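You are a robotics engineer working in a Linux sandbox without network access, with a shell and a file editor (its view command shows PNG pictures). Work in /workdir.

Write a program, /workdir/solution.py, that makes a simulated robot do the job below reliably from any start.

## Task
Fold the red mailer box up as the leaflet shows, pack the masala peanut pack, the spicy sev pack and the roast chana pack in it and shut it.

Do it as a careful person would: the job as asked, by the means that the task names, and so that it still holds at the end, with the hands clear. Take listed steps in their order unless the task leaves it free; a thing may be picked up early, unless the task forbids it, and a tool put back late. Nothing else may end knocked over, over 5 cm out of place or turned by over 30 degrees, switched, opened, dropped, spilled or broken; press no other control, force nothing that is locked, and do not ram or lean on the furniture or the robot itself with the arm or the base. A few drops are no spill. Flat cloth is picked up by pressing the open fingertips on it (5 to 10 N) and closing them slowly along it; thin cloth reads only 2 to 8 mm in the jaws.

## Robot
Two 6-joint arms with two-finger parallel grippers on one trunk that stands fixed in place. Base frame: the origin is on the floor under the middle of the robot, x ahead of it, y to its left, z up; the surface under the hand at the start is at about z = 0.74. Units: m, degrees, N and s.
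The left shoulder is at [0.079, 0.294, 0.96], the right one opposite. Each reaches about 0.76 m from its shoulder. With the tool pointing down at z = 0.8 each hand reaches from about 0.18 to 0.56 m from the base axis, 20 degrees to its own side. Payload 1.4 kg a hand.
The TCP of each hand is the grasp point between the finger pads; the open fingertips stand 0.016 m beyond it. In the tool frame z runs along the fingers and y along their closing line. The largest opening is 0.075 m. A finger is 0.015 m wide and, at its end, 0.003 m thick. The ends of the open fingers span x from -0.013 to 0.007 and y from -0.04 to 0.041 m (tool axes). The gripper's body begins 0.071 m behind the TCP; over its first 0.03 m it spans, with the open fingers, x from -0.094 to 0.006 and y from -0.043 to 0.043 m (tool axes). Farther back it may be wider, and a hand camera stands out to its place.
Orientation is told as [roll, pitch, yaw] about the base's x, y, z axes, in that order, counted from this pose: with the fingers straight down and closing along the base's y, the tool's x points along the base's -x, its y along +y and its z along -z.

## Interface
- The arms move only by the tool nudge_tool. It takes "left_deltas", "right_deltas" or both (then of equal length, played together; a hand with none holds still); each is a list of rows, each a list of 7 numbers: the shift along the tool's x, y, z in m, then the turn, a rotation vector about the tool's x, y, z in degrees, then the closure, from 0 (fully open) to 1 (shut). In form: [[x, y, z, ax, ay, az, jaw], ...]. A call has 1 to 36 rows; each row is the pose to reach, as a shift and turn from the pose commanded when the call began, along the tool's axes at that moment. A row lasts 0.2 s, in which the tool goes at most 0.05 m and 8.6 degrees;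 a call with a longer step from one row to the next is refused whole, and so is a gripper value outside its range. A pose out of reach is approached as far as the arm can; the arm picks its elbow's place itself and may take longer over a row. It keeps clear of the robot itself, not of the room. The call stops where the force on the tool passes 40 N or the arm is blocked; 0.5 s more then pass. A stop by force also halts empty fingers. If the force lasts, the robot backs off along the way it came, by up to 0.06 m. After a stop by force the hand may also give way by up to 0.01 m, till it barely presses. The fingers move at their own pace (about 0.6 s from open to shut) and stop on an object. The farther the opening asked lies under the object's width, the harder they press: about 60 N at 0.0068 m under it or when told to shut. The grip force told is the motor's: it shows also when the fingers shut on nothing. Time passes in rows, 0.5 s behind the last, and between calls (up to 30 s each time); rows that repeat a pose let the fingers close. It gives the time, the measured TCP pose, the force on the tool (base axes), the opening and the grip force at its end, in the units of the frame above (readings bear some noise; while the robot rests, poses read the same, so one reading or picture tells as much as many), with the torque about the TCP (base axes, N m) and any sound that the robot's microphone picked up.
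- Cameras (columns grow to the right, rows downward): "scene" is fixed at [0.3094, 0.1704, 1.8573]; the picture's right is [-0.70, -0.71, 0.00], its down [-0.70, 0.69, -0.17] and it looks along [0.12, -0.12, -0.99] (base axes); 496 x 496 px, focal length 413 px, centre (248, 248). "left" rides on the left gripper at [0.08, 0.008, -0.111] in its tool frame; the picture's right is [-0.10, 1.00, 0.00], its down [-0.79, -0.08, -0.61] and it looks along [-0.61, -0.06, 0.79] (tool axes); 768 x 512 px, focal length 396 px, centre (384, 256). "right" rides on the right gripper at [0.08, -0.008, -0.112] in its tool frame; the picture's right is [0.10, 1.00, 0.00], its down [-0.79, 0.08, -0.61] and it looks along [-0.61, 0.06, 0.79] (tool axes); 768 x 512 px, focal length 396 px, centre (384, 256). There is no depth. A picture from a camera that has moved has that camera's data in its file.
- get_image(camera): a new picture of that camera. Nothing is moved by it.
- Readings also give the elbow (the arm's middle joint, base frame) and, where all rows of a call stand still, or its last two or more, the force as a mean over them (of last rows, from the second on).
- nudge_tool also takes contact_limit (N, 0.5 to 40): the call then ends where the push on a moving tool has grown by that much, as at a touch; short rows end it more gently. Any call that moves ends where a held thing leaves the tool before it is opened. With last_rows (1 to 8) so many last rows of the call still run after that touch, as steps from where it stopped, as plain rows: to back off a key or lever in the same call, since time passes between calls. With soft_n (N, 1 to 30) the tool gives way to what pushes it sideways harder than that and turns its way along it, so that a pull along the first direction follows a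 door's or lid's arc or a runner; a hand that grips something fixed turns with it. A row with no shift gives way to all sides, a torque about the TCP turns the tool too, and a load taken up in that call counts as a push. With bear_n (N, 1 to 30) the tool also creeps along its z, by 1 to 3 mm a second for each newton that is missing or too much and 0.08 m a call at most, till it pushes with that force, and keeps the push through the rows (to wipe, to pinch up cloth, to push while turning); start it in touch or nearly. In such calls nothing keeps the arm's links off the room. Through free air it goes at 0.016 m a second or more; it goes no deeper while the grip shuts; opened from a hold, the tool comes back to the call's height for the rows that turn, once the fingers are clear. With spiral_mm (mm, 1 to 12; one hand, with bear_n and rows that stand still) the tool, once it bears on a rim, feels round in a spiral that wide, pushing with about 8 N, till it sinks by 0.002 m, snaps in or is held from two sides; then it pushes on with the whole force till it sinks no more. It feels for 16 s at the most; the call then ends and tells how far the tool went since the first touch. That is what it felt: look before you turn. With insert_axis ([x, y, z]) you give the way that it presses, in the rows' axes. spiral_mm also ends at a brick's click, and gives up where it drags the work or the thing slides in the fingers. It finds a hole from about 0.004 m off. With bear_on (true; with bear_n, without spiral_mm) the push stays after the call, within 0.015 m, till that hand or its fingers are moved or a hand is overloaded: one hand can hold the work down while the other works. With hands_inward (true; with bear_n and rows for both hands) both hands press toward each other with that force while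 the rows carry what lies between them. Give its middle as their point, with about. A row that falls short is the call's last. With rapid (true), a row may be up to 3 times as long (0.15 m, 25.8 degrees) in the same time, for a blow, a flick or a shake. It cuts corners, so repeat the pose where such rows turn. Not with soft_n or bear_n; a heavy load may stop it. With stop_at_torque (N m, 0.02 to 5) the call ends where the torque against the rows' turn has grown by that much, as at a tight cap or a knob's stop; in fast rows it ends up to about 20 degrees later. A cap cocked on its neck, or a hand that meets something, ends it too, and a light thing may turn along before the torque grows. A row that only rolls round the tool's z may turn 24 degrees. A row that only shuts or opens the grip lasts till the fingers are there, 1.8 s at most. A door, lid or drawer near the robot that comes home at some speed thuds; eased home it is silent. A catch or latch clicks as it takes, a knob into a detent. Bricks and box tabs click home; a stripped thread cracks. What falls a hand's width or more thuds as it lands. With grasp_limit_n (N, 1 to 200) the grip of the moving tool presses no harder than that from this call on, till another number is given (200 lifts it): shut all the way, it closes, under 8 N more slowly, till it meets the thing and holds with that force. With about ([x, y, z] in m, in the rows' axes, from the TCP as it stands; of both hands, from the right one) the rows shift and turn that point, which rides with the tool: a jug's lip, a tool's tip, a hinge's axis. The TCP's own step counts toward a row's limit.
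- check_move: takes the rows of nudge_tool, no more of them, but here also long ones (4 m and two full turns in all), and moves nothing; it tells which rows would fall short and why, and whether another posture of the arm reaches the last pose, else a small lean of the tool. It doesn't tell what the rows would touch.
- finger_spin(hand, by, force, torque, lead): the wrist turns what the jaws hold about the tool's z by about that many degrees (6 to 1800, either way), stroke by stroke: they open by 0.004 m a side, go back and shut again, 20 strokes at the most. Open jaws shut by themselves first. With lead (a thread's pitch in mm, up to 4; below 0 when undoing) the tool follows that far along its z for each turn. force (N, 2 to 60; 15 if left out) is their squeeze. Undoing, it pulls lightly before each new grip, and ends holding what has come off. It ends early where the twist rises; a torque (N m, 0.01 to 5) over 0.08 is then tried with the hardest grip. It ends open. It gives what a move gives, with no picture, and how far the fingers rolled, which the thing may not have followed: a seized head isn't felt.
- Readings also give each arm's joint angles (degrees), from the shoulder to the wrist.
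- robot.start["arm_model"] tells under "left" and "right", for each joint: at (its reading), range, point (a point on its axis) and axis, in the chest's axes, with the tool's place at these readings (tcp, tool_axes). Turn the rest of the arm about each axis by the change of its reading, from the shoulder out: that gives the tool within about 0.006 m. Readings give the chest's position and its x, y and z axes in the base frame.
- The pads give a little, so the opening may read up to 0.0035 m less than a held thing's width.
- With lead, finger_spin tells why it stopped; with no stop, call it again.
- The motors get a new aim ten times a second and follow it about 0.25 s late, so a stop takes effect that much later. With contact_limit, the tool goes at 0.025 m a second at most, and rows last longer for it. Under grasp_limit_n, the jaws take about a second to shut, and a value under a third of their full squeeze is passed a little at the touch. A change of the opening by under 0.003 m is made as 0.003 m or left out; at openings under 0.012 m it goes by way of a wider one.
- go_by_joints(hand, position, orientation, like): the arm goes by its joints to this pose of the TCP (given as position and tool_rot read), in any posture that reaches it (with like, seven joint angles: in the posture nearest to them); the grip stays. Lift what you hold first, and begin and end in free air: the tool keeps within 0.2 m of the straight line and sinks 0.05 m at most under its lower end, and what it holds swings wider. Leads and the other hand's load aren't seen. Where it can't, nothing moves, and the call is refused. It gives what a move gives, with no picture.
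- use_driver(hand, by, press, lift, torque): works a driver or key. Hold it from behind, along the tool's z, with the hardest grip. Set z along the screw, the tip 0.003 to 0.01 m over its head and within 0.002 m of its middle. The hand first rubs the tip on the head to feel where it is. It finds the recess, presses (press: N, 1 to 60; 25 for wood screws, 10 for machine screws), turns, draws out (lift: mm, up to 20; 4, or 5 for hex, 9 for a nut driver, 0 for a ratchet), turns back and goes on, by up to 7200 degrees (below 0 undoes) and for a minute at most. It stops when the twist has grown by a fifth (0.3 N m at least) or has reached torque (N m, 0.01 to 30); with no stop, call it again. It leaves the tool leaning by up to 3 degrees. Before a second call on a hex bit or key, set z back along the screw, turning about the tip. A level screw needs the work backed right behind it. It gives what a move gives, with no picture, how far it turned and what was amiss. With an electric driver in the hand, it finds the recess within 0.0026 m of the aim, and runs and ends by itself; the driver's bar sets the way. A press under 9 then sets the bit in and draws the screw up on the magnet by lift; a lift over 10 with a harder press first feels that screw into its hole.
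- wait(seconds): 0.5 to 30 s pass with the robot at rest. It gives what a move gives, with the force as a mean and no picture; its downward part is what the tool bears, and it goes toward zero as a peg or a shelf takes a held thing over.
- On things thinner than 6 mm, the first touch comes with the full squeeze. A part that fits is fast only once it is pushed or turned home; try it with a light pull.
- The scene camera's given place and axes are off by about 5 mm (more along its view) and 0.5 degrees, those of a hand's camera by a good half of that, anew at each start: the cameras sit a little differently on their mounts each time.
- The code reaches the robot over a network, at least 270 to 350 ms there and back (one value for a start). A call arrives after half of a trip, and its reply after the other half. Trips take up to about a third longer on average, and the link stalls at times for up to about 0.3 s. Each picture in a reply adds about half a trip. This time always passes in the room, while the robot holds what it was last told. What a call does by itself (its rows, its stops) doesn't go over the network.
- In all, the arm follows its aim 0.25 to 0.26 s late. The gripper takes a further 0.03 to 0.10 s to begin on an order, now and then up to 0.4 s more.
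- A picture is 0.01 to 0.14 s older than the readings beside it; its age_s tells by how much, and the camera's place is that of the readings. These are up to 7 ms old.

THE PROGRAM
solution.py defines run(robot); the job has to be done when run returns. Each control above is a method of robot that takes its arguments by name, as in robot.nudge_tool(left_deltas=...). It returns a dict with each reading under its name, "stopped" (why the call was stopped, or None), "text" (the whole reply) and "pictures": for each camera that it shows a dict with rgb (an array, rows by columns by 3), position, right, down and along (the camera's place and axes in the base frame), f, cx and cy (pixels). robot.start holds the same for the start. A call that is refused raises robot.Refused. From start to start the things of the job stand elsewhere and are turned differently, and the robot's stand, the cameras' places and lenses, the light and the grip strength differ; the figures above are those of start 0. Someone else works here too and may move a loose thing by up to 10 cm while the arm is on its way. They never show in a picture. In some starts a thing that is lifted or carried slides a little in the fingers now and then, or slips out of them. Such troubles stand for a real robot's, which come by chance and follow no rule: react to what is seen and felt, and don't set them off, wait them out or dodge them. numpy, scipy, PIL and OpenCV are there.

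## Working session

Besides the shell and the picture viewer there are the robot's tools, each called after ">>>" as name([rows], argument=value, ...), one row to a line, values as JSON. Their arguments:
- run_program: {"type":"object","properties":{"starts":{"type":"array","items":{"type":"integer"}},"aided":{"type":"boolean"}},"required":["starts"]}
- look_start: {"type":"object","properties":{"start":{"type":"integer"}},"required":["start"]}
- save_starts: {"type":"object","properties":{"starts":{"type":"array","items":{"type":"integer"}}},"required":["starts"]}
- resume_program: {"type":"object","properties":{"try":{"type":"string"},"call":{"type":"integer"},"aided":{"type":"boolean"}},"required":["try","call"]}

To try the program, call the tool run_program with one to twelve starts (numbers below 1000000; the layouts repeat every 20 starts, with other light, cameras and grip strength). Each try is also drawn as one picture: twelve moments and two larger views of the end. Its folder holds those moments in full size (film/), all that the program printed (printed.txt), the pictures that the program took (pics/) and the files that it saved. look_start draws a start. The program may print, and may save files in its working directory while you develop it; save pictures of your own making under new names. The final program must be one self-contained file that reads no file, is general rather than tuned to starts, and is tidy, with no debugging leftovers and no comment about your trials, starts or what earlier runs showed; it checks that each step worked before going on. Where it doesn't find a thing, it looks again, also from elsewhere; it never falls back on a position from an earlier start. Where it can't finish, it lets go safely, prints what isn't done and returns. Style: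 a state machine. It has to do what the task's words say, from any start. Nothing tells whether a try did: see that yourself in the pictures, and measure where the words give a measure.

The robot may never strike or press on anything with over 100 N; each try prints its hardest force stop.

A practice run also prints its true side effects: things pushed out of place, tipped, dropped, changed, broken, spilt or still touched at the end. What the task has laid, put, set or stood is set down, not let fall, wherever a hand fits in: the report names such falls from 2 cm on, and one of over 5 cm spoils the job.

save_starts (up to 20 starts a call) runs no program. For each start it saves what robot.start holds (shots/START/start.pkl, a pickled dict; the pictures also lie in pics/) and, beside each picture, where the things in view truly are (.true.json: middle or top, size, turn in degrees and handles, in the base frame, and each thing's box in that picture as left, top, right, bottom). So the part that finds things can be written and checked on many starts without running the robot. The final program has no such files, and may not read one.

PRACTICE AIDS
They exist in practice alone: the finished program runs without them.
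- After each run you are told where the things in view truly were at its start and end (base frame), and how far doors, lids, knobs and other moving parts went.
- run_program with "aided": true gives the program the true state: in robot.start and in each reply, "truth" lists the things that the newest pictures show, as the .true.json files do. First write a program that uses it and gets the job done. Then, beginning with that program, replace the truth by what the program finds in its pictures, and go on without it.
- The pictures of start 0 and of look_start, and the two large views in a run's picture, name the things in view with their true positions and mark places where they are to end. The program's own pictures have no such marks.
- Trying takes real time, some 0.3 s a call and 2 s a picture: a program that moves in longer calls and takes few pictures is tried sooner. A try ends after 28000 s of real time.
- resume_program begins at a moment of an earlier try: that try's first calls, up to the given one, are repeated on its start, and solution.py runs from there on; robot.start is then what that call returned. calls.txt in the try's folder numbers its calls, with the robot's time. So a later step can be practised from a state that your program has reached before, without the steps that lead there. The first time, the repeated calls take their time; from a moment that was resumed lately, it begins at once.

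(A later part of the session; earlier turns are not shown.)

>>> run_program(starts=[82,83,84,85,86])

```text
start 82: the program ran to its end; ended at 1062 s after 552 calls; force stops 0; side effects: none; picture: runs/126_start82/film.png
truly, at the start (base frame, m): red mailer box middle [0.372, 0.15, 0.741], turned -62.0 degrees; masala peanut pack middle [0.359, -0.179, 0.757], turned -78.0 degrees; red mailer box inside top [0.376, 0.152, 0.743], turned -62.0 degrees; spicy sev pack middle [0.432, -0.159, 0.757], turned -75.0 degrees; roast chana pack middle [0.506, -0.14, 0.757], turned -72.0 degrees; pack tray middle [0.432, -0.159, 0.747], turned -75.0 degrees; red mailer box front wall middle [0.294, 0.109, 0.741], turned to 0.0 degrees (shut 90.0, open 0.0); red mailer box right front ear middle [0.348, 0.008, 0.741], turned to -0.0 degrees (shut 90.0, open 0.0); red mailer box right inner wall middle [0.464, -0.024, 0.741], turned to 0.0 degrees (shut 90.0, open 0.0); red mailer box left front ear middle [0.241, 0.211, 0.741], turned to -0.0 degrees (shut 90.0, open 0.0); red mailer box left outer wall middle [0.314, 0.262, 0.741], turned to -0.0 degrees (shut 90.0, open 0.0); red mailer box right wall top middle [0.448, 0.007, 0.741], turned to 0.0 degrees (shut 90.0, open 0.0); red mailer box left wall top middle [0.297, 0.293, 0.741], turned to 0.0 degrees (shut 90.0, open 0.0); red mailer box right outer wall middle [0.431, 0.039, 0.741], turned to -0.0 degrees (shut 90.0, open 0.0); red mailer box back wall middle [0.451, 0.192, 0.741], turned to -0.0 degrees (shut 90.0, open 0.0); red mailer box left back ear middle [0.396, 0.293, 0.741], turned to 0.0 degrees (shut 90.0, open 0.0)
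truly, at the end (base frame, m): red mailer box middle [0.398, 0.083, 0.741], turned -64.0 degrees; spicy sev pack middle [0.406, 0.036, 0.752], turned -156.0 degrees; roast chana pack middle [0.395, 0.079, 0.752], turned -156.0 degrees; pack tray middle [0.433, -0.159, 0.747], turned -75.0 degrees; red mailer box right wall top middle [0.437, 0.002, 0.807], turned to 81.8 degrees (shut 90.0, open 0.0); red mailer box right lid wing middle [0.433, 0.01, 0.789], turned to 92.0 degrees (shut 90.0, open 0.0); red mailer box right outer wall middle [0.438, -0.001, 0.774], turned to 89.6 degrees (shut 90.0, open 0.0); red mailer box left wall top middle [0.359, 0.165, 0.807], turned to 81.6 degrees (shut 90.0, open 0.0); red mailer box tuck flap middle [0.351, 0.061, 0.791], turned to 95.1 degrees (shut 90.0, open 0.0); red mailer box front wall middle [0.347, 0.059, 0.774], turned to 89.8 degrees (shut 90.0, open 0.0); red mailer box left outer wall middle [0.358, 0.168, 0.774], turned to 89.6 degrees (shut 90.0, open 0.0); red mailer box left lid wing middle [0.362, 0.157, 0.789], turned to 90.0 degrees (shut 90.0, open 0.0); red mailer box lid middle [0.4, 0.085, 0.813], turned to 83.5 degrees (shut 90.0, open 0.0); red mailer box back wall middle [0.449, 0.108, 0.774], turned to 89.4 degrees (shut 90.0, open 0.0)
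truly, parts that move: red mailer box front wall turns from 90 (shut) to 0 (open) degrees: 0 at the start, 0 to 161 on the way, 89.8 at the end; red mailer box right front ear turns from 90 (shut) to 0 (open) degrees: -0 at the start, -76.9 to 168.2 on the way, 89.5 at the end; red mailer box right inner wall turns from 90 (shut) to 0 (open) degrees: 0 at the start, 0 to 108.5 on the way, 97.5 at the end; red mailer box left front ear turns from 90 (shut) to 0 (open) degrees: -0 at the start, -76.9 to 163.4 on the way, 89.5 at the end; red mailer box left outer wall turns from 90 (shut) to 0 (open) degrees: -0 at the start, -0 to 90.4 on the way, 89.6 at the end; red mailer box right wall top turns from 90 (shut) to 0 (open) degrees: 0 at the start, 0 to 98.2 on the way, 81.8 at the end; red mailer box left wall top turns from 90 (shut) to 0 (open) degrees: 0 at the start, -0.1 to 98.3 on the way, 81.6 at the end; red mailer box right outer wall turns from 90 (shut) to 0 (open) degrees: -0 at the start, -0 to 90.4 on the way, 89.6 at the end
Not done: shut the lid

start 83: the program ran to its end; ended at 949 s after 480 calls; force stops 0; side effects: none; picture: runs/126_start83/film.png
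truly, at the start (base frame, m): red mailer box middle [0.425, 0.205, 0.741], turned -116.0 degrees; masala peanut pack middle [0.392, -0.229, 0.757], turned -66.0 degrees; red mailer box inside top [0.429, 0.204, 0.743], turned -116.0 degrees; spicy sev pack middle [0.46, -0.194, 0.757], turned -63.0 degrees; roast chana pack middle [0.527, -0.16, 0.757], turned -60.0 degrees; red mailer box right front ear middle [0.297, 0.139, 0.741], turned to -0.0 degrees (shut 90.0, open 0.0); red mailer box right outer wall middle [0.371, 0.092, 0.741], turned to -0.0 degrees (shut 90.0, open 0.0); red mailer box right wall top middle [0.356, 0.059, 0.741], turned to 0.0 degrees (shut 90.0, open 0.0); red mailer box right inner wall middle [0.341, 0.027, 0.741], turned to 0.0 degrees (shut 90.0, open 0.0); red mailer box front wall middle [0.345, 0.244, 0.741], turned to 0.0 degrees (shut 90.0, open 0.0); red mailer box right back ear middle [0.455, 0.064, 0.741], turned to 0.0 degrees (shut 90.0, open 0.0); red mailer box back wall middle [0.506, 0.167, 0.741], turned to -0.0 degrees (shut 90.0, open 0.0); red mailer box right lid wing middle [0.539, 0.034, 0.741], turned to 0.0 degrees (shut 90.0, open 0.0); red mailer box left front ear middle [0.396, 0.347, 0.741], turned to -0.0 degrees (shut 90.0, open 0.0); red mailer box left outer wall middle [0.48, 0.319, 0.741], turned to -0.0 degrees (shut 90.0, open 0.0); red mailer box lid middle [0.585, 0.129, 0.741], turned to -0.0 degrees (shut 90.0, open 0.0)
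truly, at the end (base frame, m): red mailer box middle [0.391, 0.063, 0.741], turned -63.0 degrees; pack tray middle [0.46, -0.194, 0.747], turned -63.0 degrees; red mailer box right wall top middle [0.431, -0.018, 0.807], turned to 81.2 degrees (shut 90.0, open 0.0); red mailer box right outer wall middle [0.433, -0.021, 0.774], turned to 89.6 degrees (shut 90.0, open 0.0); red mailer box right inner wall middle [0.43, -0.014, 0.776], turned to 98.1 degrees (shut 90.0, open 0.0); red mailer box right lid wing middle [0.428, -0.009, 0.78], turned to 93.3 degrees (shut 90.0, open 0.0); red mailer box front wall middle [0.34, 0.037, 0.774], turned to 89.2 degrees (shut 90.0, open 0.0); red mailer box tuck flap middle [0.342, 0.038, 0.773], turned to 88.4 degrees (shut 90.0, open 0.0); red mailer box lid middle [0.391, 0.063, 0.804], turned to 91.2 degrees (shut 90.0, open 0.0); red mailer box left wall top middle [0.35, 0.143, 0.807], turned to 81.4 degrees (shut 90.0, open 0.0); red mailer box left outer wall middle [0.348, 0.146, 0.774], turned to 89.6 degrees (shut 90.0, open 0.0); red mailer box left inner wall middle [0.352, 0.14, 0.776], turned to 97.9 degrees (shut 90.0, open 0.0); red mailer box left lid wing middle [0.355, 0.136, 0.78], turned to 90.5 degrees (shut 90.0, open 0.0); red mailer box back wall middle [0.44, 0.088, 0.774], turned to 91.1 degrees (shut 90.0, open 0.0)
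truly, parts that move: red mailer box right front ear turns from 90 (shut) to 0 (open) degrees: -0 at the start, -40.6 to 166 on the way, 89.5 at the end; red mailer box right outer wall turns from 90 (shut) to 0 (open) degrees: -0 at the start, -0 to 90.4 on the way, 89.6 at the end; red mailer box right wall top turns from 90 (shut) to 0 (open) degrees: 0 at the start, 0 to 98.6 on the way, 81.2 at the end; red mailer box right inner wall turns from 90 (shut) to 0 (open) degrees: 0 at the start, 0 to 104.7 on the way, 98.1 at the end; red mailer box front wall turns from 90 (shut) to 0 (open) degrees: 0 at the start, 0 to 150.7 on the way, 89.2 at the end; red mailer box right back ear turns from 90 (shut) to 0 (open) degrees: 0 at the start, -75.1 to 167.5 on the way, 89.5 at the end; red mailer box back wall turns from 90 (shut) to 0 (open) degrees: -0 at the start, -0 to 160.4 on the way, 91.1 at the end; red mailer box right lid wing turns from 90 (shut) to 0 (open) degrees: 0 at the start, 0 to 166.8 on the way, 93.3 at the end
The box is folded, packed and shut.

start 84: the program ran to its end; ended at 948 s after 474 calls; force stops 0; side effects: none; picture: runs/126_start84/film.png
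truly, at the start (base frame, m): red mailer box middle [0.434, 0.221, 0.741], turned -56.0 degrees; masala peanut pack middle [0.404, -0.216, 0.757], turned -70.0 degrees; red mailer box inside top [0.438, 0.224, 0.743], turned -56.0 degrees; spicy sev pack middle [0.474, -0.187, 0.757], turned -67.0 degrees; roast chana pack middle [0.544, -0.157, 0.757], turned -64.0 degrees; red mailer box front wall middle [0.361, 0.172, 0.741], turned to 0.0 degrees (shut 90.0, open 0.0); red mailer box left front ear middle [0.297, 0.268, 0.741], turned to -0.0 degrees (shut 90.0, open 0.0); red mailer box right front ear middle [0.426, 0.077, 0.741], turned to -0.0 degrees (shut 90.0, open 0.0); red mailer box left outer wall middle [0.364, 0.326, 0.741], turned to -0.0 degrees (shut 90.0, open 0.0); red mailer box left wall top middle [0.344, 0.355, 0.741], turned to 0.0 degrees (shut 90.0, open 0.0); red mailer box right outer wall middle [0.505, 0.117, 0.741], turned to -0.0 degrees (shut 90.0, open 0.0); red mailer box left inner wall middle [0.324, 0.385, 0.741], turned to 0.0 degrees (shut 90.0, open 0.0); red mailer box back wall middle [0.508, 0.271, 0.741], turned to -0.0 degrees (shut 90.0, open 0.0); red mailer box right wall top middle [0.525, 0.087, 0.741], turned to 0.0 degrees (shut 90.0, open 0.0); red mailer box left back ear middle [0.443, 0.366, 0.741], turned to 0.0 degrees (shut 90.0, open 0.0); red mailer box right inner wall middle [0.545, 0.058, 0.741], turned to 0.0 degrees (shut 90.0, open 0.0)
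truly, at the end (base frame, m): red mailer box middle [0.428, 0.074, 0.741], turned -63.0 degrees; pack tray middle [0.474, -0.186, 0.747], turned -67.0 degrees; red mailer box right wall top middle [0.469, -0.007, 0.807], turned to 81.1 degrees (shut 90.0, open 0.0); red mailer box right outer wall middle [0.47, -0.01, 0.774], turned to 89.6 degrees (shut 90.0, open 0.0); red mailer box right inner wall middle [0.467, -0.003, 0.776], turned to 98.2 degrees (shut 90.0, open 0.0); red mailer box front wall middle [0.377, 0.048, 0.774], turned to 89.2 degrees (shut 90.0, open 0.0); red mailer box tuck flap middle [0.38, 0.049, 0.773], turned to 88.4 degrees (shut 90.0, open 0.0); red mailer box left wall top middle [0.387, 0.154, 0.807], turned to 81.1 degrees (shut 90.0, open 0.0); red mailer box lid middle [0.428, 0.074, 0.804], turned to 91.2 degrees (shut 90.0, open 0.0); red mailer box left outer wall middle [0.385, 0.157, 0.774], turned to 89.6 degrees (shut 90.0, open 0.0); red mailer box left inner wall middle [0.389, 0.151, 0.776], turned to 98.2 degrees (shut 90.0, open 0.0); red mailer box back wall middle [0.478, 0.099, 0.774], turned to 91.1 degrees (shut 90.0, open 0.0)
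truly, parts that move: red mailer box front wall turns from 90 (shut) to 0 (open) degrees: 0 at the start, 0 to 149.2 on the way, 89.2 at the end; red mailer box left front ear turns from 90 (shut) to 0 (open) degrees: -0 at the start, -35.1 to 167.3 on the way, 89.5 at the end; red mailer box right front ear turns from 90 (shut) to 0 (open) degrees: -0 at the start, -35.1 to 165.6 on the way, 89.5 at the end; red mailer box left outer wall turns from 90 (shut) to 0 (open) degrees: -0 at the start, -0 to 90.4 on the way, 89.6 at the end; red mailer box left wall top turns from 90 (shut) to 0 (open) degrees: 0 at the start, -0.1 to 99 on the way, 81.1 at the end; red mailer box right outer wall turns from 90 (shut) to 0 (open) degrees: -0 at the start, -0 to 90.4 on the way, 89.6 at the end; red mailer box left inner wall turns from 90 (shut) to 0 (open) degrees: 0 at the start, 0 to 111.3 on the way, 98.2 at the end; red mailer box back wall turns from 90 (shut) to 0 (open) degrees: -0 at the start, -0 to 159.5 on the way, 91.1 at the end
The box is folded, packed and shut.

start 85: the program ran to its end; ended at 889 s after 458 calls; force stops 0; side effects: none; picture: runs/126_start85/film.png
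truly, at the start (base frame, m): red mailer box middle [0.392, 0.181, 0.741], turned -56.0 degrees; masala peanut pack middle [0.332, -0.187, 0.757], turned -105.0 degrees; red mailer box inside top [0.396, 0.183, 0.743], turned -56.0 degrees; spicy sev pack middle [0.407, -0.203, 0.757], turned -102.0 degrees; roast chana pack middle [0.481, -0.218, 0.757], turned -99.0 degrees; pack tray middle [0.407, -0.203, 0.747], turned -102.0 degrees; red mailer box front wall middle [0.319, 0.132, 0.741], turned to 0.0 degrees (shut 90.0, open 0.0); red mailer box left front ear middle [0.256, 0.228, 0.741], turned to -0.0 degrees (shut 90.0, open 0.0); red mailer box right front ear middle [0.384, 0.037, 0.741], turned to -0.0 degrees (shut 90.0, open 0.0); red mailer box left outer wall middle [0.322, 0.286, 0.741], turned to -0.0 degrees (shut 90.0, open 0.0); red mailer box right inner wall middle [0.502, 0.017, 0.741], turned to 0.0 degrees (shut 90.0, open 0.0); red mailer box left wall top middle [0.302, 0.315, 0.741], turned to 0.0 degrees (shut 90.0, open 0.0); red mailer box right wall top middle [0.483, 0.047, 0.741], turned to 0.0 degrees (shut 90.0, open 0.0); red mailer box right outer wall middle [0.463, 0.076, 0.741], turned to -0.0 degrees (shut 90.0, open 0.0); red mailer box back wall middle [0.467, 0.231, 0.741], turned to -0.0 degrees (shut 90.0, open 0.0); red mailer box left inner wall middle [0.283, 0.345, 0.741], turned to 0.0 degrees (shut 90.0, open 0.0)
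truly, at the end (base frame, m): red mailer box middle [0.399, 0.058, 0.741], turned -65.0 degrees; pack tray middle [0.407, -0.203, 0.747], turned -102.0 degrees; red mailer box right wall top middle [0.437, -0.024, 0.807], turned to 81.4 degrees (shut 90.0, open 0.0); red mailer box right outer wall middle [0.439, -0.027, 0.774], turned to 89.6 degrees (shut 90.0, open 0.0); red mailer box right lid wing middle [0.435, -0.016, 0.78], turned to 91.0 degrees (shut 90.0, open 0.0); red mailer box right inner wall middle [0.436, -0.021, 0.776], turned to 97.9 degrees (shut 90.0, open 0.0); red mailer box front wall middle [0.348, 0.034, 0.774], turned to 89.2 degrees (shut 90.0, open 0.0); red mailer box tuck flap middle [0.35, 0.035, 0.773], turned to 88.4 degrees (shut 90.0, open 0.0); red mailer box lid middle [0.4, 0.058, 0.804], turned to 91.2 degrees (shut 90.0, open 0.0); red mailer box left wall top middle [0.361, 0.139, 0.807], turned to 80.7 degrees (shut 90.0, open 0.0); red mailer box left outer wall middle [0.36, 0.142, 0.774], turned to 89.6 degrees (shut 90.0, open 0.0); red mailer box left inner wall middle [0.363, 0.136, 0.776], turned to 98.6 degrees (shut 90.0, open 0.0); red mailer box left lid wing middle [0.366, 0.133, 0.78], turned to 89.4 degrees (shut 90.0, open 0.0); red mailer box back wall middle [0.45, 0.081, 0.774], turned to 91.1 degrees (shut 90.0, open 0.0)
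truly, parts that move: red mailer box front wall turns from 90 (shut) to 0 (open) degrees: 0 at the start, 0 to 161.1 on the way, 89.2 at the end; red mailer box left front ear turns from 90 (shut) to 0 (open) degrees: -0 at the start, -77.5 to 165.1 on the way, 89.5 at the end; red mailer box right front ear turns from 90 (shut) to 0 (open) degrees: -0 at the start, -77.5 to 165.4 on the way, 89.5 at the end; red mailer box left outer wall turns from 90 (shut) to 0 (open) degrees: -0 at the start, -0 to 90.4 on the way, 89.6 at the end; red mailer box right inner wall turns from 90 (shut) to 0 (open) degrees: 0 at the start, 0 to 107.3 on the way, 97.9 at the end; red mailer box left wall top turns from 90 (shut) to 0 (open) degrees: 0 at the start, -0.1 to 97.8 on the way, 80.7 at the end; red mailer box right wall top turns from 90 (shut) to 0 (open) degrees: 0 at the start, 0 to 98.5 on the way, 81.4 at the end; red mailer box right outer wall turns from 90 (shut) to 0 (open) degrees: -0 at the start, -0 to 90.4 on the way, 89.6 at the end
The box is folded, packed and shut.

start 86: the program ran to its end; ended at 891 s after 463 calls; force stops 0; side effects: none; picture: runs/126_start86/film.png
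truly, at the start (base frame, m): red mailer box middle [0.41, 0.152, 0.741], turned -103.0 degrees; masala peanut pack middle [0.377, -0.155, 0.757], turned -93.0 degrees; red mailer box inside top [0.414, 0.151, 0.743], turned -103.0 degrees; spicy sev pack middle [0.453, -0.156, 0.757], turned -90.0 degrees; roast chana pack middle [0.529, -0.157, 0.757], turned -87.0 degrees; red mailer box right front ear middle [0.299, 0.06, 0.741], turned to -0.0 degrees (shut 90.0, open 0.0); red mailer box front wall middle [0.324, 0.172, 0.741], turned to 0.0 degrees (shut 90.0, open 0.0); red mailer box right outer wall middle [0.382, 0.029, 0.741], turned to -0.0 degrees (shut 90.0, open 0.0); red mailer box right wall top middle [0.374, -0.005, 0.741], turned to 0.0 degrees (shut 90.0, open 0.0); red mailer box right inner wall middle [0.367, -0.04, 0.741], turned to 0.0 degrees (shut 90.0, open 0.0); red mailer box left front ear middle [0.35, 0.284, 0.741], turned to -0.0 degrees (shut 90.0, open 0.0); red mailer box right back ear middle [0.47, 0.021, 0.741], turned to 0.0 degrees (shut 90.0, open 0.0); red mailer box back wall middle [0.497, 0.133, 0.741], turned to -0.0 degrees (shut 90.0, open 0.0); red mailer box left outer wall middle [0.438, 0.275, 0.741], turned to -0.0 degrees (shut 90.0, open 0.0); red mailer box left wall top middle [0.446, 0.31, 0.741], turned to 0.0 degrees (shut 90.0, open 0.0); red mailer box left back ear middle [0.521, 0.245, 0.741], turned to 0.0 degrees (shut 90.0, open 0.0)
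truly, at the end (base frame, m): red mailer box middle [0.412, 0.07, 0.741], turned -65.0 degrees; pack tray middle [0.453, -0.156, 0.747], turned -90.0 degrees; red mailer box right wall top middle [0.45, -0.012, 0.807], turned to 81.0 degrees (shut 90.0, open 0.0); red mailer box right outer wall middle [0.452, -0.015, 0.774], turned to 89.6 degrees (shut 90.0, open 0.0); red mailer box right inner wall middle [0.449, -0.009, 0.776], turned to 98.3 degrees (shut 90.0, open 0.0); red mailer box front wall middle [0.361, 0.046, 0.774], turned to 89.2 degrees (shut 90.0, open 0.0); red mailer box tuck flap middle [0.363, 0.047, 0.773], turned to 88.5 degrees (shut 90.0, open 0.0); red mailer box left wall top middle [0.374, 0.151, 0.807], turned to 82.4 degrees (shut 90.0, open 0.0); red mailer box lid middle [0.413, 0.07, 0.804], turned to 91.2 degrees (shut 90.0, open 0.0); red mailer box left outer wall middle [0.373, 0.154, 0.774], turned to 89.6 degrees (shut 90.0, open 0.0); red mailer box left inner wall middle [0.376, 0.148, 0.775], turned to 96.9 degrees (shut 90.0, open 0.0); red mailer box left lid wing middle [0.379, 0.144, 0.78], turned to 90.3 degrees (shut 90.0, open 0.0); red mailer box back wall middle [0.463, 0.093, 0.774], turned to 91.2 degrees (shut 90.0, open 0.0)
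truly, parts that move: red mailer box right front ear turns from 90 (shut) to 0 (open) degrees: -0 at the start, -42.7 to 164.9 on the way, 89.5 at the end; red mailer box front wall turns from 90 (shut) to 0 (open) degrees: 0 at the start, 0 to 151.4 on the way, 89.2 at the end; red mailer box right outer wall turns from 90 (shut) to 0 (open) degrees: -0 at the start, -0 to 90.4 on the way, 89.6 at the end; red mailer box right wall top turns from 90 (shut) to 0 (open) degrees: 0 at the start, 0 to 98.5 on the way, 81 at the end; red mailer box right inner wall turns from 90 (shut) to 0 (open) degrees: 0 at the start, 0 to 108.4 on the way, 98.3 at the end; red mailer box left front ear turns from 90 (shut) to 0 (open) degrees: -0 at the start, -42.7 to 166.6 on the way, 89.5 at the end; red mailer box right back ear turns from 90 (shut) to 0 (open) degrees: 0 at the start, -72.8 to 166.6 on the way, 89.5 at the end; red mailer box back wall turns from 90 (shut) to 0 (open) degrees: -0 at the start, -0 to 159.4 on the way, 91.2 at the end
The box is folded, packed and shut.
```

```bash
cd /workdir; ls; ls keep; grep -n "def \|^class " src/d_job.py
```

```text
dev
keep
last
pics
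runs
shots
solution.py
src
start0
t
dev_075
final_112.py
final_126.py
src_081
src_085
src_087
src_090
src_091
src_096
src_101
src_103
src_104
src_111
src_112
src_115
src_117
src_123
src_126
27:def gaze(point, azimuth, slope, roll, distance):
32:def steep(hand, points):
41:def scoop(hand, lean, tilt=24, yaw=0):
46:def leaning_out(hand, lean):
51:def lower_pad(hand):
55:def pack_grip(place, yaw):
70:def closed_side(side):
75:def require(condition, complaint):
80:class Job:
83:    def __init__(self, robot):
91:    def is_at(self, pose, within):
94:    def is_folded(self, **least):
97:    def is_back_up(self):
103:    def is_closed(self, side):
107:    def is_locked(self, side):
110:    def is_square(self, side):
115:    def is_tuck_in(self):
118:    def is_ajar(self):
121:    def is_shut(self):
126:    def park(self, *hands):
129:    def inspect(self, slip=5):
136:    def confirm(self, hand):
139:    def hover(self, hand, *aims):
144:    def press(self, force, confirm=False, **spots):
155:    def lift(self, *hands, by=45):
159:    def lean(self, hand, force, pace=12):
162:    def pinch(self, hand, force):
166:    def let_go(self, hand):
172:    def back_off(self):
192:    def find_blank(self):
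201:    def survey(self):
217:    def shove(self, poses):
233:    def place_blank(self):
243:    def carry(self, hand, goal):
252:    def carry_by_front(self, pose):
265:    def at_side(self, hand, z, **more):
270:    def straddle(self, hand, z):
275:    def carry_by_side(self, pose):
280:    def bring_box(self, pose):
296:    def round_wall(self, hand, angle, radius, push=0, lean=52, gap=0):
303:    def wall_angle(self, hand):
308:    def drive(self, hand, first, last, aim, push):
319:    def overfold(self, hand, first, push, forces, goal, radius):
321:        def aim(angle, push, radius=52):
332:    def feel_table(self, point, R):
334:        def aim(z, **more):
341:    def tuck_edge(self, angles=()):
345:    def flick(self):
365:    def raise_lid(self, first, last, radius):
370:    def prop_lid(self):
388:    def scoop_front(self):
392:        def aim(angle, radius, push=0):
407:    def fold_front(self):
420:    def fold_back(self):
424:        def leaning(lean, force):
452:    def hold_front(self, angle):
454:        def aim(height, **more):
464:    def fold_ear(self, hand, wall):
468:        def aim(angle, push=0, radius=40, up=0):
491:    def straighten_walls(self):
495:        def aim(x, y, z=36, push=0):
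503:    def raise_side(self, hand):
507:        def under(outer, top, inner, push, lean, gap):
523:    def raise_side_again(self, hand):
527:        def behind(angle, radius=57, push=0):
538:    def astride(self, hand, y, z, gap, angle, push=0):
544:    def roll_side(self, hand):
557:    def seat_tabs(self, hand):
577:    def close_side(self, hand):
597:    def hold_side(self, hand):
604:        def aim(y, z, gap, **more):
614:    def leave_side(self, hand):
618:    def lock_side(self, hand):
628:    def on_lid(self, panel, angles, point, R, push=(0, 0, 0), **more):
633:    def wring(self, hand, aim, first, most, rest):
643:    def fold_wing(self, hand):
647:        def held(angle, out=0):
650:        def astride(angle, gap, push=0, radius=39):
672:    def fold_right_wing(self):
680:    def fold_left_wing(self):
685:    def fold_tuck(self):
688:        def held(angle, out=0):
698:    def press_tuck(self):
706:        def aim(share, push=0, over=0):
726:    def find_pack(self, name):
744:    def pick(self, name):
766:    def put_back(self):
775:    def in_box(self, y, z, lean=None, **more):
780:    def is_on_floor(self):
783:    def reach_floor(self, y, **how):
794:    def leave_box(self, y):
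797:    def stow(self, name):
806:    def make_room(self):
815:    def close_up(self, side):
817:        def aim(y, z, down=0, **more):
826:    def is_in_box(self, name):
832:    def pack(self, name):
847:    def fork(self, lid, tuck, reach, off=0):
862:    def follow(self, hand, aims):
874:    def feel_front(self):
878:        def aim(x, y, z, push=0):
889:    def lead_tuck_in(self):
903:    def reopen(self):
907:        def under(angle, out=0):
920:    def shut(self):
923:        def on_top(lid, push, gap=OPEN):
949:def side_states(side):
956:def pack_state(name):
979:def run(robot):
```

```bash
cd /workdir; ls runs/126_start82 runs/126_start82/pics | head -120; cat runs/126_start82/printed.txt
```

```text
runs/126_start82:
calls.txt
film
film.png
pics
printed.txt
solution.py

runs/126_start82/pics:
000_left.json
000_left.png
000_right.json
000_right.png
000_scene.json
000_scene.png
005_scene.json
005_scene.png
007_left.json
007_left.png
010_left.json
010_left.png
013_left.json
013_left.png
015_left.json
015_left.png
020_right.json
020_right.png
023_right.json
023_right.png
025_right.json
025_right.png
028_right.json
028_right.png
031_scene.json
031_scene.png
032_left.json
032_left.png
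033_right.json
033_right.png
036_scene.json
036_scene.png
037_left.json
037_left.png
045_scene.json
045_scene.png
046_left.json
046_left.png
048_scene.json
048_scene.png
049_left.json
049_left.png
057_scene.json
057_scene.png
058_left.json
058_left.png
060_scene.json
060_scene.png
061_left.json
061_left.png
062_right.json
062_right.png
065_scene.json
065_scene.png
066_right.json
066_right.png
078_scene.json
078_scene.png
079_left.json
079_left.png
089_scene.json
089_scene.png
090_left.json
090_left.png
091_right.json
091_right.png
093_scene.json
093_scene.png
094_left.json
094_left.png
119_scene.json
119_scene.png
120_left.json
120_left.png
121_right.json
121_right.png
125_scene.json
125_scene.png
126_right.json
126_right.png
132_scene.json
132_scene.png
133_left.json
133_left.png
152_scene.json
152_scene.png
153_left.json
153_left.png
154_right.json
154_right.png
157_scene.json
157_scene.png
158_left.json
158_left.png
162_scene.json
162_scene.png
163_right.json
163_right.png
167_scene.json
167_scene.png
168_left.json
168_left.png
169_right.json
169_right.png
171_scene.json
171_scene.png
172_right.json
172_right.png
182_scene.json
182_scene.png
183_left.json
Not done: shut the lid
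```

```bash
cd /workdir; sed -n 1,190p src/d_job.py
```

```text
# ------------------------------------------------------------------------------- ways to stand

OTHER = {'left': 'right', 'right': 'left'}
HOME = {'left': Aim((390, 440, 945), tool(-62, 62), gap=OPEN), 'right': Aim((330, -215, 945), tool(62, 60), gap=OPEN)}

# Where the box is put so that the arms reach what they fold: x, y and yaw.
TURNING_PLACE = vec(390, 190)
WALL_POSE = vec(410, 114, 93)
SIDE_POSE = {'left': vec(400, 190, 12), 'right': vec(375, 190, -3)}
FLAP_POSE = {'left': vec(412, 70, 28), 'right': vec(415, 140, -20)}
SHUT_POSE = vec(401, 64, 27)

# Views of the flat blank from which an arm's errors show best: azimuth, slope, roll and distance.
SURVEY = {'left': ((-80, 55, -20, 370), (-100, 95, 20, 310), (-10, 90, 0, 310), (100, 110, 10, 320)),
          'right': ((90, 55, 0, 390), (60, 50, -90, 340), (50, 70, -20, 320), (110, 35, 90, 370))}
PLACES_IN_BOX = dict(zip(TINTS, (33, -33, 0)))
UPRIGHT, SHUT = {'front': 90, 'back': 90.5}, {'lid': 91, 'tuck': 88}

# The way of the lid down: its angle, that of the tuck flap, and how far along and off the flap the finger is.
# The flap is bent only once the lid's crease resists enough for the lid not to run ahead.
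CLOSING = ((-20, 0, 43, 3), (-5, 0, 43, 3), (8, 0, 44, 2), (17, 77, 45, 0), (25, 88, 43, 0), (32, 99, 40, 0),
           (39, 108, 38, 0), (46, 113, 37, 0), (53, 114, 37, 0), (59, 114, 36, 0), (67, 111, 33, 0))


def gaze(point, azimuth, slope, roll, distance):
    """The aim at which a hand's camera has the point in view, clear of the fingers."""
    return Aim(point, tool(azimuth, slope, roll), vec(80, 0, -111) + distance * vec(-sind(26), 0, cosd(26)), gap=OPEN)


def steep(hand, points):
    """The steepest way in which the hand easily points at all these places."""
    azimuth = heading(np.mean(points, 0) - foot(hand))
    for slope in range(85, 34, -5):
        if all(leeway(hand, Aim(p + z * EZ, tool(azimuth, slope))) > 14 for p in points for z in (0, 40)):
            return tool(azimuth, slope)
    raise Trouble(f'the box is beyond the reach of the {hand} hand')


def scoop(hand, lean, tilt=24, yaw=0):
    """The tool as it comes at the hand's wall from outside, leaning back to get under it."""
    return rot(EZ, SIDE[hand] * yaw) @ rot(EY, SIDE[hand] * lean) @ tool(-90, 90 - tilt)


def leaning_out(hand, lean):
    """The tool as it comes at the hand's side wall from outside."""
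    return rot(EX, -SIDE[hand] * lean) @ tool(0, 65)


def lower_pad(hand):
    return vec(5, SIDE[hand] * OPEN / 2, 16)


def pack_grip(place, yaw):
    """The aims over a lying pack and at it, with the least sideways lean in which the right hand reaches them."""
    choices = []
    for azimuth, cost in ((yaw % 180, 0), (yaw % 180 - 180, 12)):
        along = vec(cosd(azimuth), sind(azimuth), 0)
        outward = np.sign(np.cross(along, EZ) @ (place - foot('right')))
        for lean in range(0, 50, 3):
            grip = Aim(place + 5 * EZ, rot(along, -outward * lean) @ tool(azimuth, 65))
            over = grip.shifted(90 * EZ - 40 * along).turned(place, rot(along, -outward * 8))
            if all(leeway('right', grip.shifted(z * EZ)) > 8 for z in (0, 75)):
                choices.append((lean + cost, drawn_in('right', over).but(gap=64), grip))
    require(choices, 'a pack lies out of reach')
    return min(choices, key=lambda choice: choice[0])[1:]


def closed_side(side):
    return {f'{side} {part}': angle
            for part, angle in (('outer', 90), ('top', 86), ('inner', 94), ('front ear', 90), ('back ear', 90))}


def require(condition, complaint):
    if not condition:
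        raise Trouble(complaint)


class Job:
    """The moves that fold and pack the box; each step begins and ends with both hands free."""

    def __init__(self, robot):
        self.arms, self.box = Arms(robot), Box(0, 0, 0)
        self.eyes = Eyes(robot, self.arms, self.box)
        self.found, self.creased, self.packed, self.folds, self.repeats = False, False, set(), Counter(), 0
        self.taken_at = None

    # ---- what has been seen and heard

    def is_at(self, pose, within):
        return np.linalg.norm((self.box.pose - pose) * (1, 1, 1.5)) < within

    def is_folded(self, **least):
        return all(self.box.angles[name] > angle for name, angle in least.items())

    def is_back_up(self):
        """Whether the back wall has been folded far enough; a lid that is hardly bent back speaks against it."""
        if self.box.pose[2] < 45 or self.folds['back'] > 2:
            return self.is_folded(back=50)
        return self.is_folded(back=82 if self.box.angles['lid'] < -28 else 88)

    def is_closed(self, side):
        outer, top, inner = (self.box.angles[f'{side} {part}'] for part in ('outer', 'top', 'inner'))
        return self.is_locked(side) or (outer > 80 and top + inner > 165)

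    def is_locked(self, side):
        return self.arms.clicks >= (2 if side == 'left' else 4)

    def is_square(self, side):
        """Whether a wing will pass inside its side; one that has been squeezed again and again may do with less."""
        least = 78 if self.creased else 91 - 2.5 * self.folds[f'{side} wing']
        return self.box.angles[f'{side} wing'] > least

    def is_tuck_in(self):
        return self.is_folded(lid=65, tuck=72)

    def is_ajar(self):
        return self.is_folded(lid=-10, tuck=30) and not self.is_tuck_in()

    def is_shut(self):
        return self.is_tuck_in() and self.is_folded(lid=86) and self.eyes.doubt['lid'] < 4

    # ---- small moves

    def park(self, *hands):
        self.arms.swing(**{hand: [HOME[hand]] for hand in hands or HANDS})

    def inspect(self, slip=5):
        self.park()
        for side in filter(self.is_locked, HANDS):
            self.eyes.fix(closed_side(side) | (UPRIGHT if side == 'right' else {}))
        if self.found:
            self.eyes.look('scene', *HANDS, slip=slip)

    def confirm(self, hand):
        require(self.eyes.look('scene', hand) < 15, 'the box has been moved')

    def hover(self, hand, *aims):
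        """Go to a place above the box and make sure that the box is still where it was."""
        self.arms.swing(**{hand: aims})
        self.confirm(hand)

    def press(self, force, confirm=False, **spots):
        """Set the shut fingertips down and lean on them."""
        arms = self.arms
        arms.swing(**{hand: [aim.shifted(45 * EZ, gap=0)] for hand, aim in spots.items()})
        if confirm:
            self.confirm(next(iter(spots)))
        arms.play({hand: [aim.shifted(12 * EZ), aim.shifted(-4 * EZ, push=-EZ, pace=4)]
                   for hand, aim in spots.items()}, pace=15)
        for share in (0.5, 1):
            arms.play({hand: [arms.here(hand, push=-share * force * EZ)] for hand in spots}, pace=12)

    def lift(self, *hands, by=45):
        """Take the weight off the fingertips and raise them."""
        self.arms.play({hand: [self.arms.here(hand).shifted(z * EZ) for z in (0, 12, by)] for hand in hands}, pace=20)

    def lean(self, hand, force, pace=12):
        self.arms.move(hand, self.arms.here(hand, push=-force * EZ), pace=pace)

    def pinch(self, hand, force):
        self.arms.jaws(hand, 0, force)
        require(self.arms.width(hand) > 1, f'the {hand} hand has missed the card')

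    def let_go(self, hand):
        self.lean(hand, 0, 15)
        self.arms.jaws(hand, 30)
        clear = self.arms.aim[hand].shifted(70 * EZ)
        self.arms.move(hand, clear, clear.shifted(self.box.R @ vec(-20, SIDE[hand] * 45, 35)))

    def back_off(self):
        """After trouble: let go, draw the hands out and up, and look at the box afresh."""
        arms, eyes = self.arms, self.eyes
        if self.taken_at and arms.width('right') > 30:
            self.put_back()
        self.taken_at = None
        for hand in HANDS:
            arms.settle(hand)
            arms.jaws(hand, min(OPEN, max(arms.width(hand) + 10, 15)))
        for hand in HANDS:
            here = arms.here(hand)
            out = here.shifted(-50 * here.R[:, 2])
            up = out.shifted(max(0, TABLE + 200 - out.point[2]) * EZ)
            if here.point[2] < TABLE + 190:
                arms.move(hand, drawn_in(hand, out), drawn_in(hand, up), pace=20)
        eyes.doubt.update({name: max(doubt, 12) for name, doubt in eyes.doubt.items() if doubt > 2})
        self.inspect(slip=15)

    # ---- finding the box and bringing it where it is needed
```

```bash
cd /workdir; sed -n 720,1010p src/d_job.py
```

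```text
        arms.move('right', arms.aim['right'].shifted(box.R @ vec(-110, 0, 10)))
        require(depth < 10, 'the tuck flap does not give')
        self.creased = True

    # ---- packing

    def find_pack(self, name):
        """Find a pack, and look at it closely from a side that shows all of it."""
        for camera in ('scene', 'right', 'left'):
            view = self.eyes.take(camera)
            places = pack_spot(name, view, view.eye(self.eyes.errors))[0]
            if len(places) > 300:
                break
        require(len(places) > 300, f'the {name} is not to be seen')
        for azimuth, slope in ((80, 80), (45, 85), (100, 60), (10, 85)):
            aim = gaze(places.mean(0), azimuth, slope, 0, 300)
            if leeway('right', aim) > 2:
                self.arms.swing(right=[aim])
                view = self.eyes.take('right')
                pose = pack_pose(name, view, view.eye(self.eyes.errors))
                if pose:
                    return pose
        raise Trouble(f'the {name} is not in plain view')

    def pick(self, name):
        arms, (place, yaw) = self.arms, self.find_pack(name)
        over, grip = pack_grip(place, yaw)
        arms.swing(right=[over])
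        view = self.eyes.take('right')
        again = pack_pose(name, view, view.eye(self.eyes.errors))
        if again:
            require(np.linalg.norm(again[0] - place) < 15, f'the {name} has been moved')
            grip = grip.but(point=again[0] + 5 * EZ)
        for aside in (0, 5, -5, 10, -10)[:1 + 2 * self.repeats]:
            aim = grip.shifted(aside * rot(EZ, yaw) @ EY)
            arms.move('right', aim.shifted(27 * EZ), aim.but(pace=7), pace=25, rest=1)
            if arms.where('right')[2] < grip.point[2] + 12:
                break
            arms.move('right', aim.shifted(27 * EZ), pace=25)
        else:
            raise Trouble(f'the fingers do not get down beside the {name}')
        arms.jaws('right', 0, 16)
        require(abs(arms.width('right') - 41) < 5, f'the {name} is not between the fingers')
        self.taken_at = grip
        arms.move('right', grip.shifted(15 * EZ, pace=8), drawn_in('right', grip.shifted(110 * EZ)), holding=True)

    def put_back(self):
        """Lower the pack in the fingers to where it was taken, so that it need not be dropped."""
        arms, grip, self.taken_at = self.arms, self.taken_at, None
        arms.settle('right')
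        here = arms.here('right')
        arms.move('right', here.shifted(min(0, here.point[2] - TABLE - 125) * here.R[:, 2]), pace=20)
        arms.swing(right=[drawn_in('right', grip.shifted(110 * EZ))])
        arms.move('right', grip.shifted(20 * EZ), grip.but(pace=7), pace=25, rest=1)

    def in_box(self, y, z, lean=None, **more):
        """The aim that leads the right hand into the box, past its lid."""
        return self.box.aim((np.interp(z, (20, 80, 125), (4.5, -3, -30)), y, z), rot(EX, lean or y / 8) @ tool(0, 65),
                            **more)

    def is_on_floor(self):
        return self.box.local(self.arms.where('right'))[2] < 15

    def reach_floor(self, y, **how):
        """Go down into the box, feeling for room to either side; return the place where the hand is down."""
        places = y + vec(0, 0, -7, 7, -14, 14, 0)
        self.arms.move('right', self.in_box(y, 80), pace=25, **how)
        for last, y in zip(places, places[1:]):
            self.arms.move('right', self.in_box(last, 33), self.in_box(y, 33),
                           self.in_box(y, CARD + 4, push=-1.5 * EZ, pace=7), pace=25, rest=1, **how)
            if self.is_on_floor():
                break
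        return y

    def leave_box(self, y):
        self.arms.move('right', self.in_box(y, 35, pace=10), self.in_box(y, 80), self.in_box(y, 125))

    def stow(self, name):
        arms = self.arms
        self.hover('right', self.in_box(PLACES_IN_BOX[name], 125))
        require(arms.width('right') > 30, f'the {name} has slipped from the fingers')
        y = self.reach_floor(PLACES_IN_BOX[name], holding=True)
        arms.jaws('right', arms.width('right') + 6)
        self.taken_at = None
        self.leave_box(y)

    def make_room(self):
        """Spread the two packs in the box apart with the backs of the fingers."""
        self.hover('right', self.in_box(0, 125, gap=0))
        y = self.reach_floor(0)
        if self.is_on_floor():
            self.arms.move('right', *[self.in_box(y * share, CARD + 4, gap=gap) for share, gap in (
                (1, 12), (0.7, 20), (0.4, 28), (0, 36), (0, 42), (0, 46), (0, 46), (0, 40))])
        self.leave_box(0)

    def close_up(self, side):
        """Push an outer pack in, to leave room for the wing; the shut fingertips get behind it along the wall."""
        def aim(y, z, down=0, **more):
            return self.in_box(side * y, z, lean=side * 27).shifted(-6 * self.box.R @ EX, push=-down * EZ, **more)

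        self.arms.swing(right=[aim(25, 125, gap=0)])
        self.arms.move('right', aim(50, 80), aim(68, 35), aim(88, 35, pace=6), aim(88, 14, 1.5, pace=5),
                       pace=25, rest=1)
        self.arms.move('right', aim(68, 14, 0.5), pace=4, rest=1)
        self.arms.move('right', aim(70, 35, pace=10), aim(50, 80), aim(25, 125))

    def is_in_box(self, name):
        self.arms.swing(right=[gaze(self.box.origin, 50, 78, 0, 290)])
        view = self.eyes.take('right')
        places = pack_spot(name, view, view.eye(self.eyes.errors))[0]
        return len(places) > 300 and np.all(np.abs(self.box.local(places.mean(0))[:2]) < (45, 80))

    def pack(self, name):
        if not (self.repeats and self.is_in_box(name)):
            if not PLACES_IN_BOX[name]:
                self.make_room()
            self.park('right')
            self.pick(name)
            self.stow(name)
            if not PLACES_IN_BOX[name]:
                self.close_up(1)
                self.close_up(-1)
            require(self.is_in_box(name), f'the {name} is not in the box')
        self.packed.add(name)

    # ---- shutting

    def fork(self, lid, tuck, reach, off=0):
        """The aim that has one fingertip of the left hand on the tuck flap and the other on the lid.

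        They push with what the two creases take. reach is the first one's distance from the corner.
        """
        (R, t), (S, u) = (self.box.panel(name, {'lid': lid, 'tuck': tuck}) for name in ('tuck', 'lid'))
        short = np.interp(tuck, (70, 114), (23, 29))
        front = R @ vec(230.7 + reach, -25, 0) + t
        span = S @ vec(230.7 - short, -25, 0) + u - front
        gap, tilt = np.linalg.norm(span), min(-heading(span[::2]), np.interp(lid, (-38, -20), (18, 50)))
        on_tuck = (not off) * 3 * max(tuck - 60, 0) / reach
        on_lid = (lid > -15) * max(0, 130 - on_tuck * (reach + 109 * cosd(tuck))) / (109 - short)
        return self.box.aim(front - off * R[:, 2], rot(EY, tilt) @ tool(-90, np.interp(lid, (0, 45), (33, 55))),
                            on_tuck * R[:, 2] + on_lid * S[:, 2], at=(5, -gap / 2, 16), gap=gap)

    def follow(self, hand, aims):
        """Go through the aims one by one, and make up for how far the hand is pushed off them."""
        extra = np.zeros(3)
        for aim in aims:
            for _ in range(3):
                self.arms.move(hand, aim.shifted(extra, gap=aim.gap), pace=12)
                lag = aim.point - self.arms.where(hand)
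                extra = np.clip(extra + 0.7 * lag, -18, 18)
                if np.linalg.norm(lag) < 5:
                    break
            require(np.linalg.norm(lag) < 16, 'something is in the way of the lid')

    def feel_front(self):
        """Touch the front wall with the fork; return how far beyond its aims the hand gets, across that wall."""
        arms, box, fork = self.arms, self.box, self.fork(59, 114, 36)

        def aim(x, y, z, push=0):
            return fork.but(point=box.world((x, y, z)), push=box.R @ (push * EX), gap=fork.gap)

        self.hover('left', aim(-78, 80, 130))
        arms.move('left', aim(-75, -25, 100), aim(-75, -25, 56), pace=25)
        arms.move('left', aim(-HALF_X, -25, 56, 3), pace=5, rest=1)
        beyond = -HALF_X - CARD / 2 - box.local(arms.where('left'))[0]
        arms.move('left', aim(-75, -25, 56), aim(-75, -25, 100), aim(-78, 80, 130), pace=25)
        require(abs(beyond) < 15, 'the front wall is not where it is seen')
        return box.R @ EX * beyond

    def lead_tuck_in(self):
        """Swing the lid down in the fork of the fingers, which bends the tuck flap in behind the front wall."""
        box, beyond = self.box, self.feel_front()
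        lid, tuck = box.angles['lid'], box.angles['tuck']
        steps = [(lid, tuck, 46, 22), (lid, tuck, 46, 3)]
        steps += [(angle, max(bend, tuck), *more) for angle, bend, *more in CLOSING if angle > lid]
        aims = [self.fork(*step) for step in steps]
        aims = [aim.shifted(-beyond * np.interp(step[0], (-10, 40), (0, 1)), gap=aim.gap)
                for aim, step in zip(aims, steps)]
        self.eyes.expect(SHUT, 12)
        self.arms.swing(left=[aims[0].but(point=box.world((10, 125, 265)), gap=aims[0].gap),
                              aims[0].shifted(box.R @ vec(0, 110, 55)), aims[0].shifted(35 * EZ)])
        self.follow('left', aims)

    def reopen(self):
        """Hook a finger under a lid that has not gone in and bend it back, so that its crease resists again."""
        arms, box, finger = self.arms, self.box, tool(-90, 35)

        def under(angle, out=0):
            point = vec(HALF_X - 130 * cosd(angle), 80, 65 + 130 * sind(angle)) - out * finger[:, 2]
            return box.aim(point, finger, at=(-3, 0, -22), gap=0)

        first = max(0, 35 - box.angles['lid'])
        self.hold_side('right')
        self.creased = False
        self.eyes.expect({'lid': -26, 'tuck': 45, 'left wing': 85, 'right wing': 85}, 12)
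        arms.swing(left=[under(first, 120), under(first, 65)])
        arms.move('left', *map(under, np.linspace(first, 147, 11)), pace=15, rest=1)
        arms.move('left', under(120), under(90), under(90, 80), pace=20)
        self.leave_side('right')

    def shut(self):
        arms, box = self.arms, self.box

        def on_top(lid, push, gap=OPEN):
            R, t = box.panel('lid', {'lid': lid})
            return box.aim(R @ vec(197, -25, -1) + t, rot(EY, -12) @ tool(-90, 55), push * R[:, 2],
                           at=(0, gap / 2, 16), gap=gap)

        self.hold_side('right')
        if self.is_tuck_in():
            self.eyes.expect(SHUT, 12)
            arms.swing(left=[on_top(70, 0).shifted(60 * EZ, gap=OPEN)])
        else:
            self.lead_tuck_in()
        arms.move('left', on_top(72, 3, 60), on_top(80, 4), on_top(88, 6), pace=8)
        arms.move('left', on_top(90, 12), pace=8, rest=2)
        arms.move('left', on_top(88, 0), on_top(70, 0), on_top(48, 0), pace=8)
        arms.move('left', on_top(48, 0).shifted(50 * EZ), on_top(48, 0).shifted(box.R @ vec(0, 130, 50)), pace=30)
        self.leave_side('right')
        arms.swing(**{hand: [gaze(box.origin + 45 * EZ, -SIDE[hand] * 75, 45, 0, 340)] for hand in HANDS})
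        self.eyes.look('scene', *HANDS)


# ------------------------------------------------------------------------------- state machine

# A state has the pose that the box is brought to first, what is then done, and the test that it is done.
State = namedtuple('State', 'name pose act is_done')


def side_states(side):
    return (State(f'close the {side} side', SIDE_POSE[side] if side == 'left' else None,
                  lambda job: job.close_side(side), lambda job: job.is_closed(side)),
            State(f'lock the {side} side', SIDE_POSE[side],
                  lambda job: job.lock_side(side), lambda job: job.is_locked(side)))


def pack_state(name):
    return State(f'pack the {name}', FLAP_POSE['left'], lambda job: job.pack(name), lambda job: name in job.packed)


STATES = (
    State('find the blank', None, Job.survey, lambda job: job.found),
    State('prop the lid up', WALL_POSE, Job.prop_lid, lambda job: job.is_folded(back=7) or job.is_folded(front=25)),
    State('fold the front wall', WALL_POSE, Job.fold_front,
          lambda job: job.is_folded(front=79) or job.is_folded(back=50)),
    State('fold the back wall', WALL_POSE, Job.fold_back, Job.is_back_up),
    *side_states('left'),
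    *side_states('right'),
    State('open the lid again', None, Job.reopen, lambda job: not job.is_ajar()),
    State('fold the right wing', None, Job.fold_right_wing, lambda job: job.is_square('right')),
    State('fold the left wing', FLAP_POSE['left'], Job.fold_left_wing, lambda job: job.is_square('left')),
    State('fold the tuck flap', FLAP_POSE['left'], Job.fold_tuck, lambda job: job.is_folded(tuck=40)),
    State('crease the tuck flap', FLAP_POSE['left'], Job.press_tuck, lambda job: job.creased),
    *map(pack_state, TINTS),
    State('shut the lid', SHUT_POSE, Job.shut, Job.is_shut))
BACK_OFF = State('back off', None, Job.back_off, None)
TRIES = 5


def run(robot):
    """Always take up the first state that is not done; after trouble, back off and look first."""
    job, tries, state = Job(robot), Counter(), STATES[0]
    while state and tries[state.name] < TRIES:
        job.repeats = tries[state.name]
        tries[state.name] += 1
        try:
            job.bring_box(state.pose)
            state.act(job)
            if state is not BACK_OFF:
                job.inspect()
        except Trouble as trouble:
            print(f'Trouble while trying to {state.name}: {trouble}')
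            state = BACK_OFF
        else:
            tries[BACK_OFF.name] = 0
            state = next((state for state in STATES if not state.is_done(job)), None)
    left = [state.name for state in STATES if not state.is_done(job)]
    print('Not done: ' + ', '.join(left) if left else 'The box is folded, packed and shut.')
```

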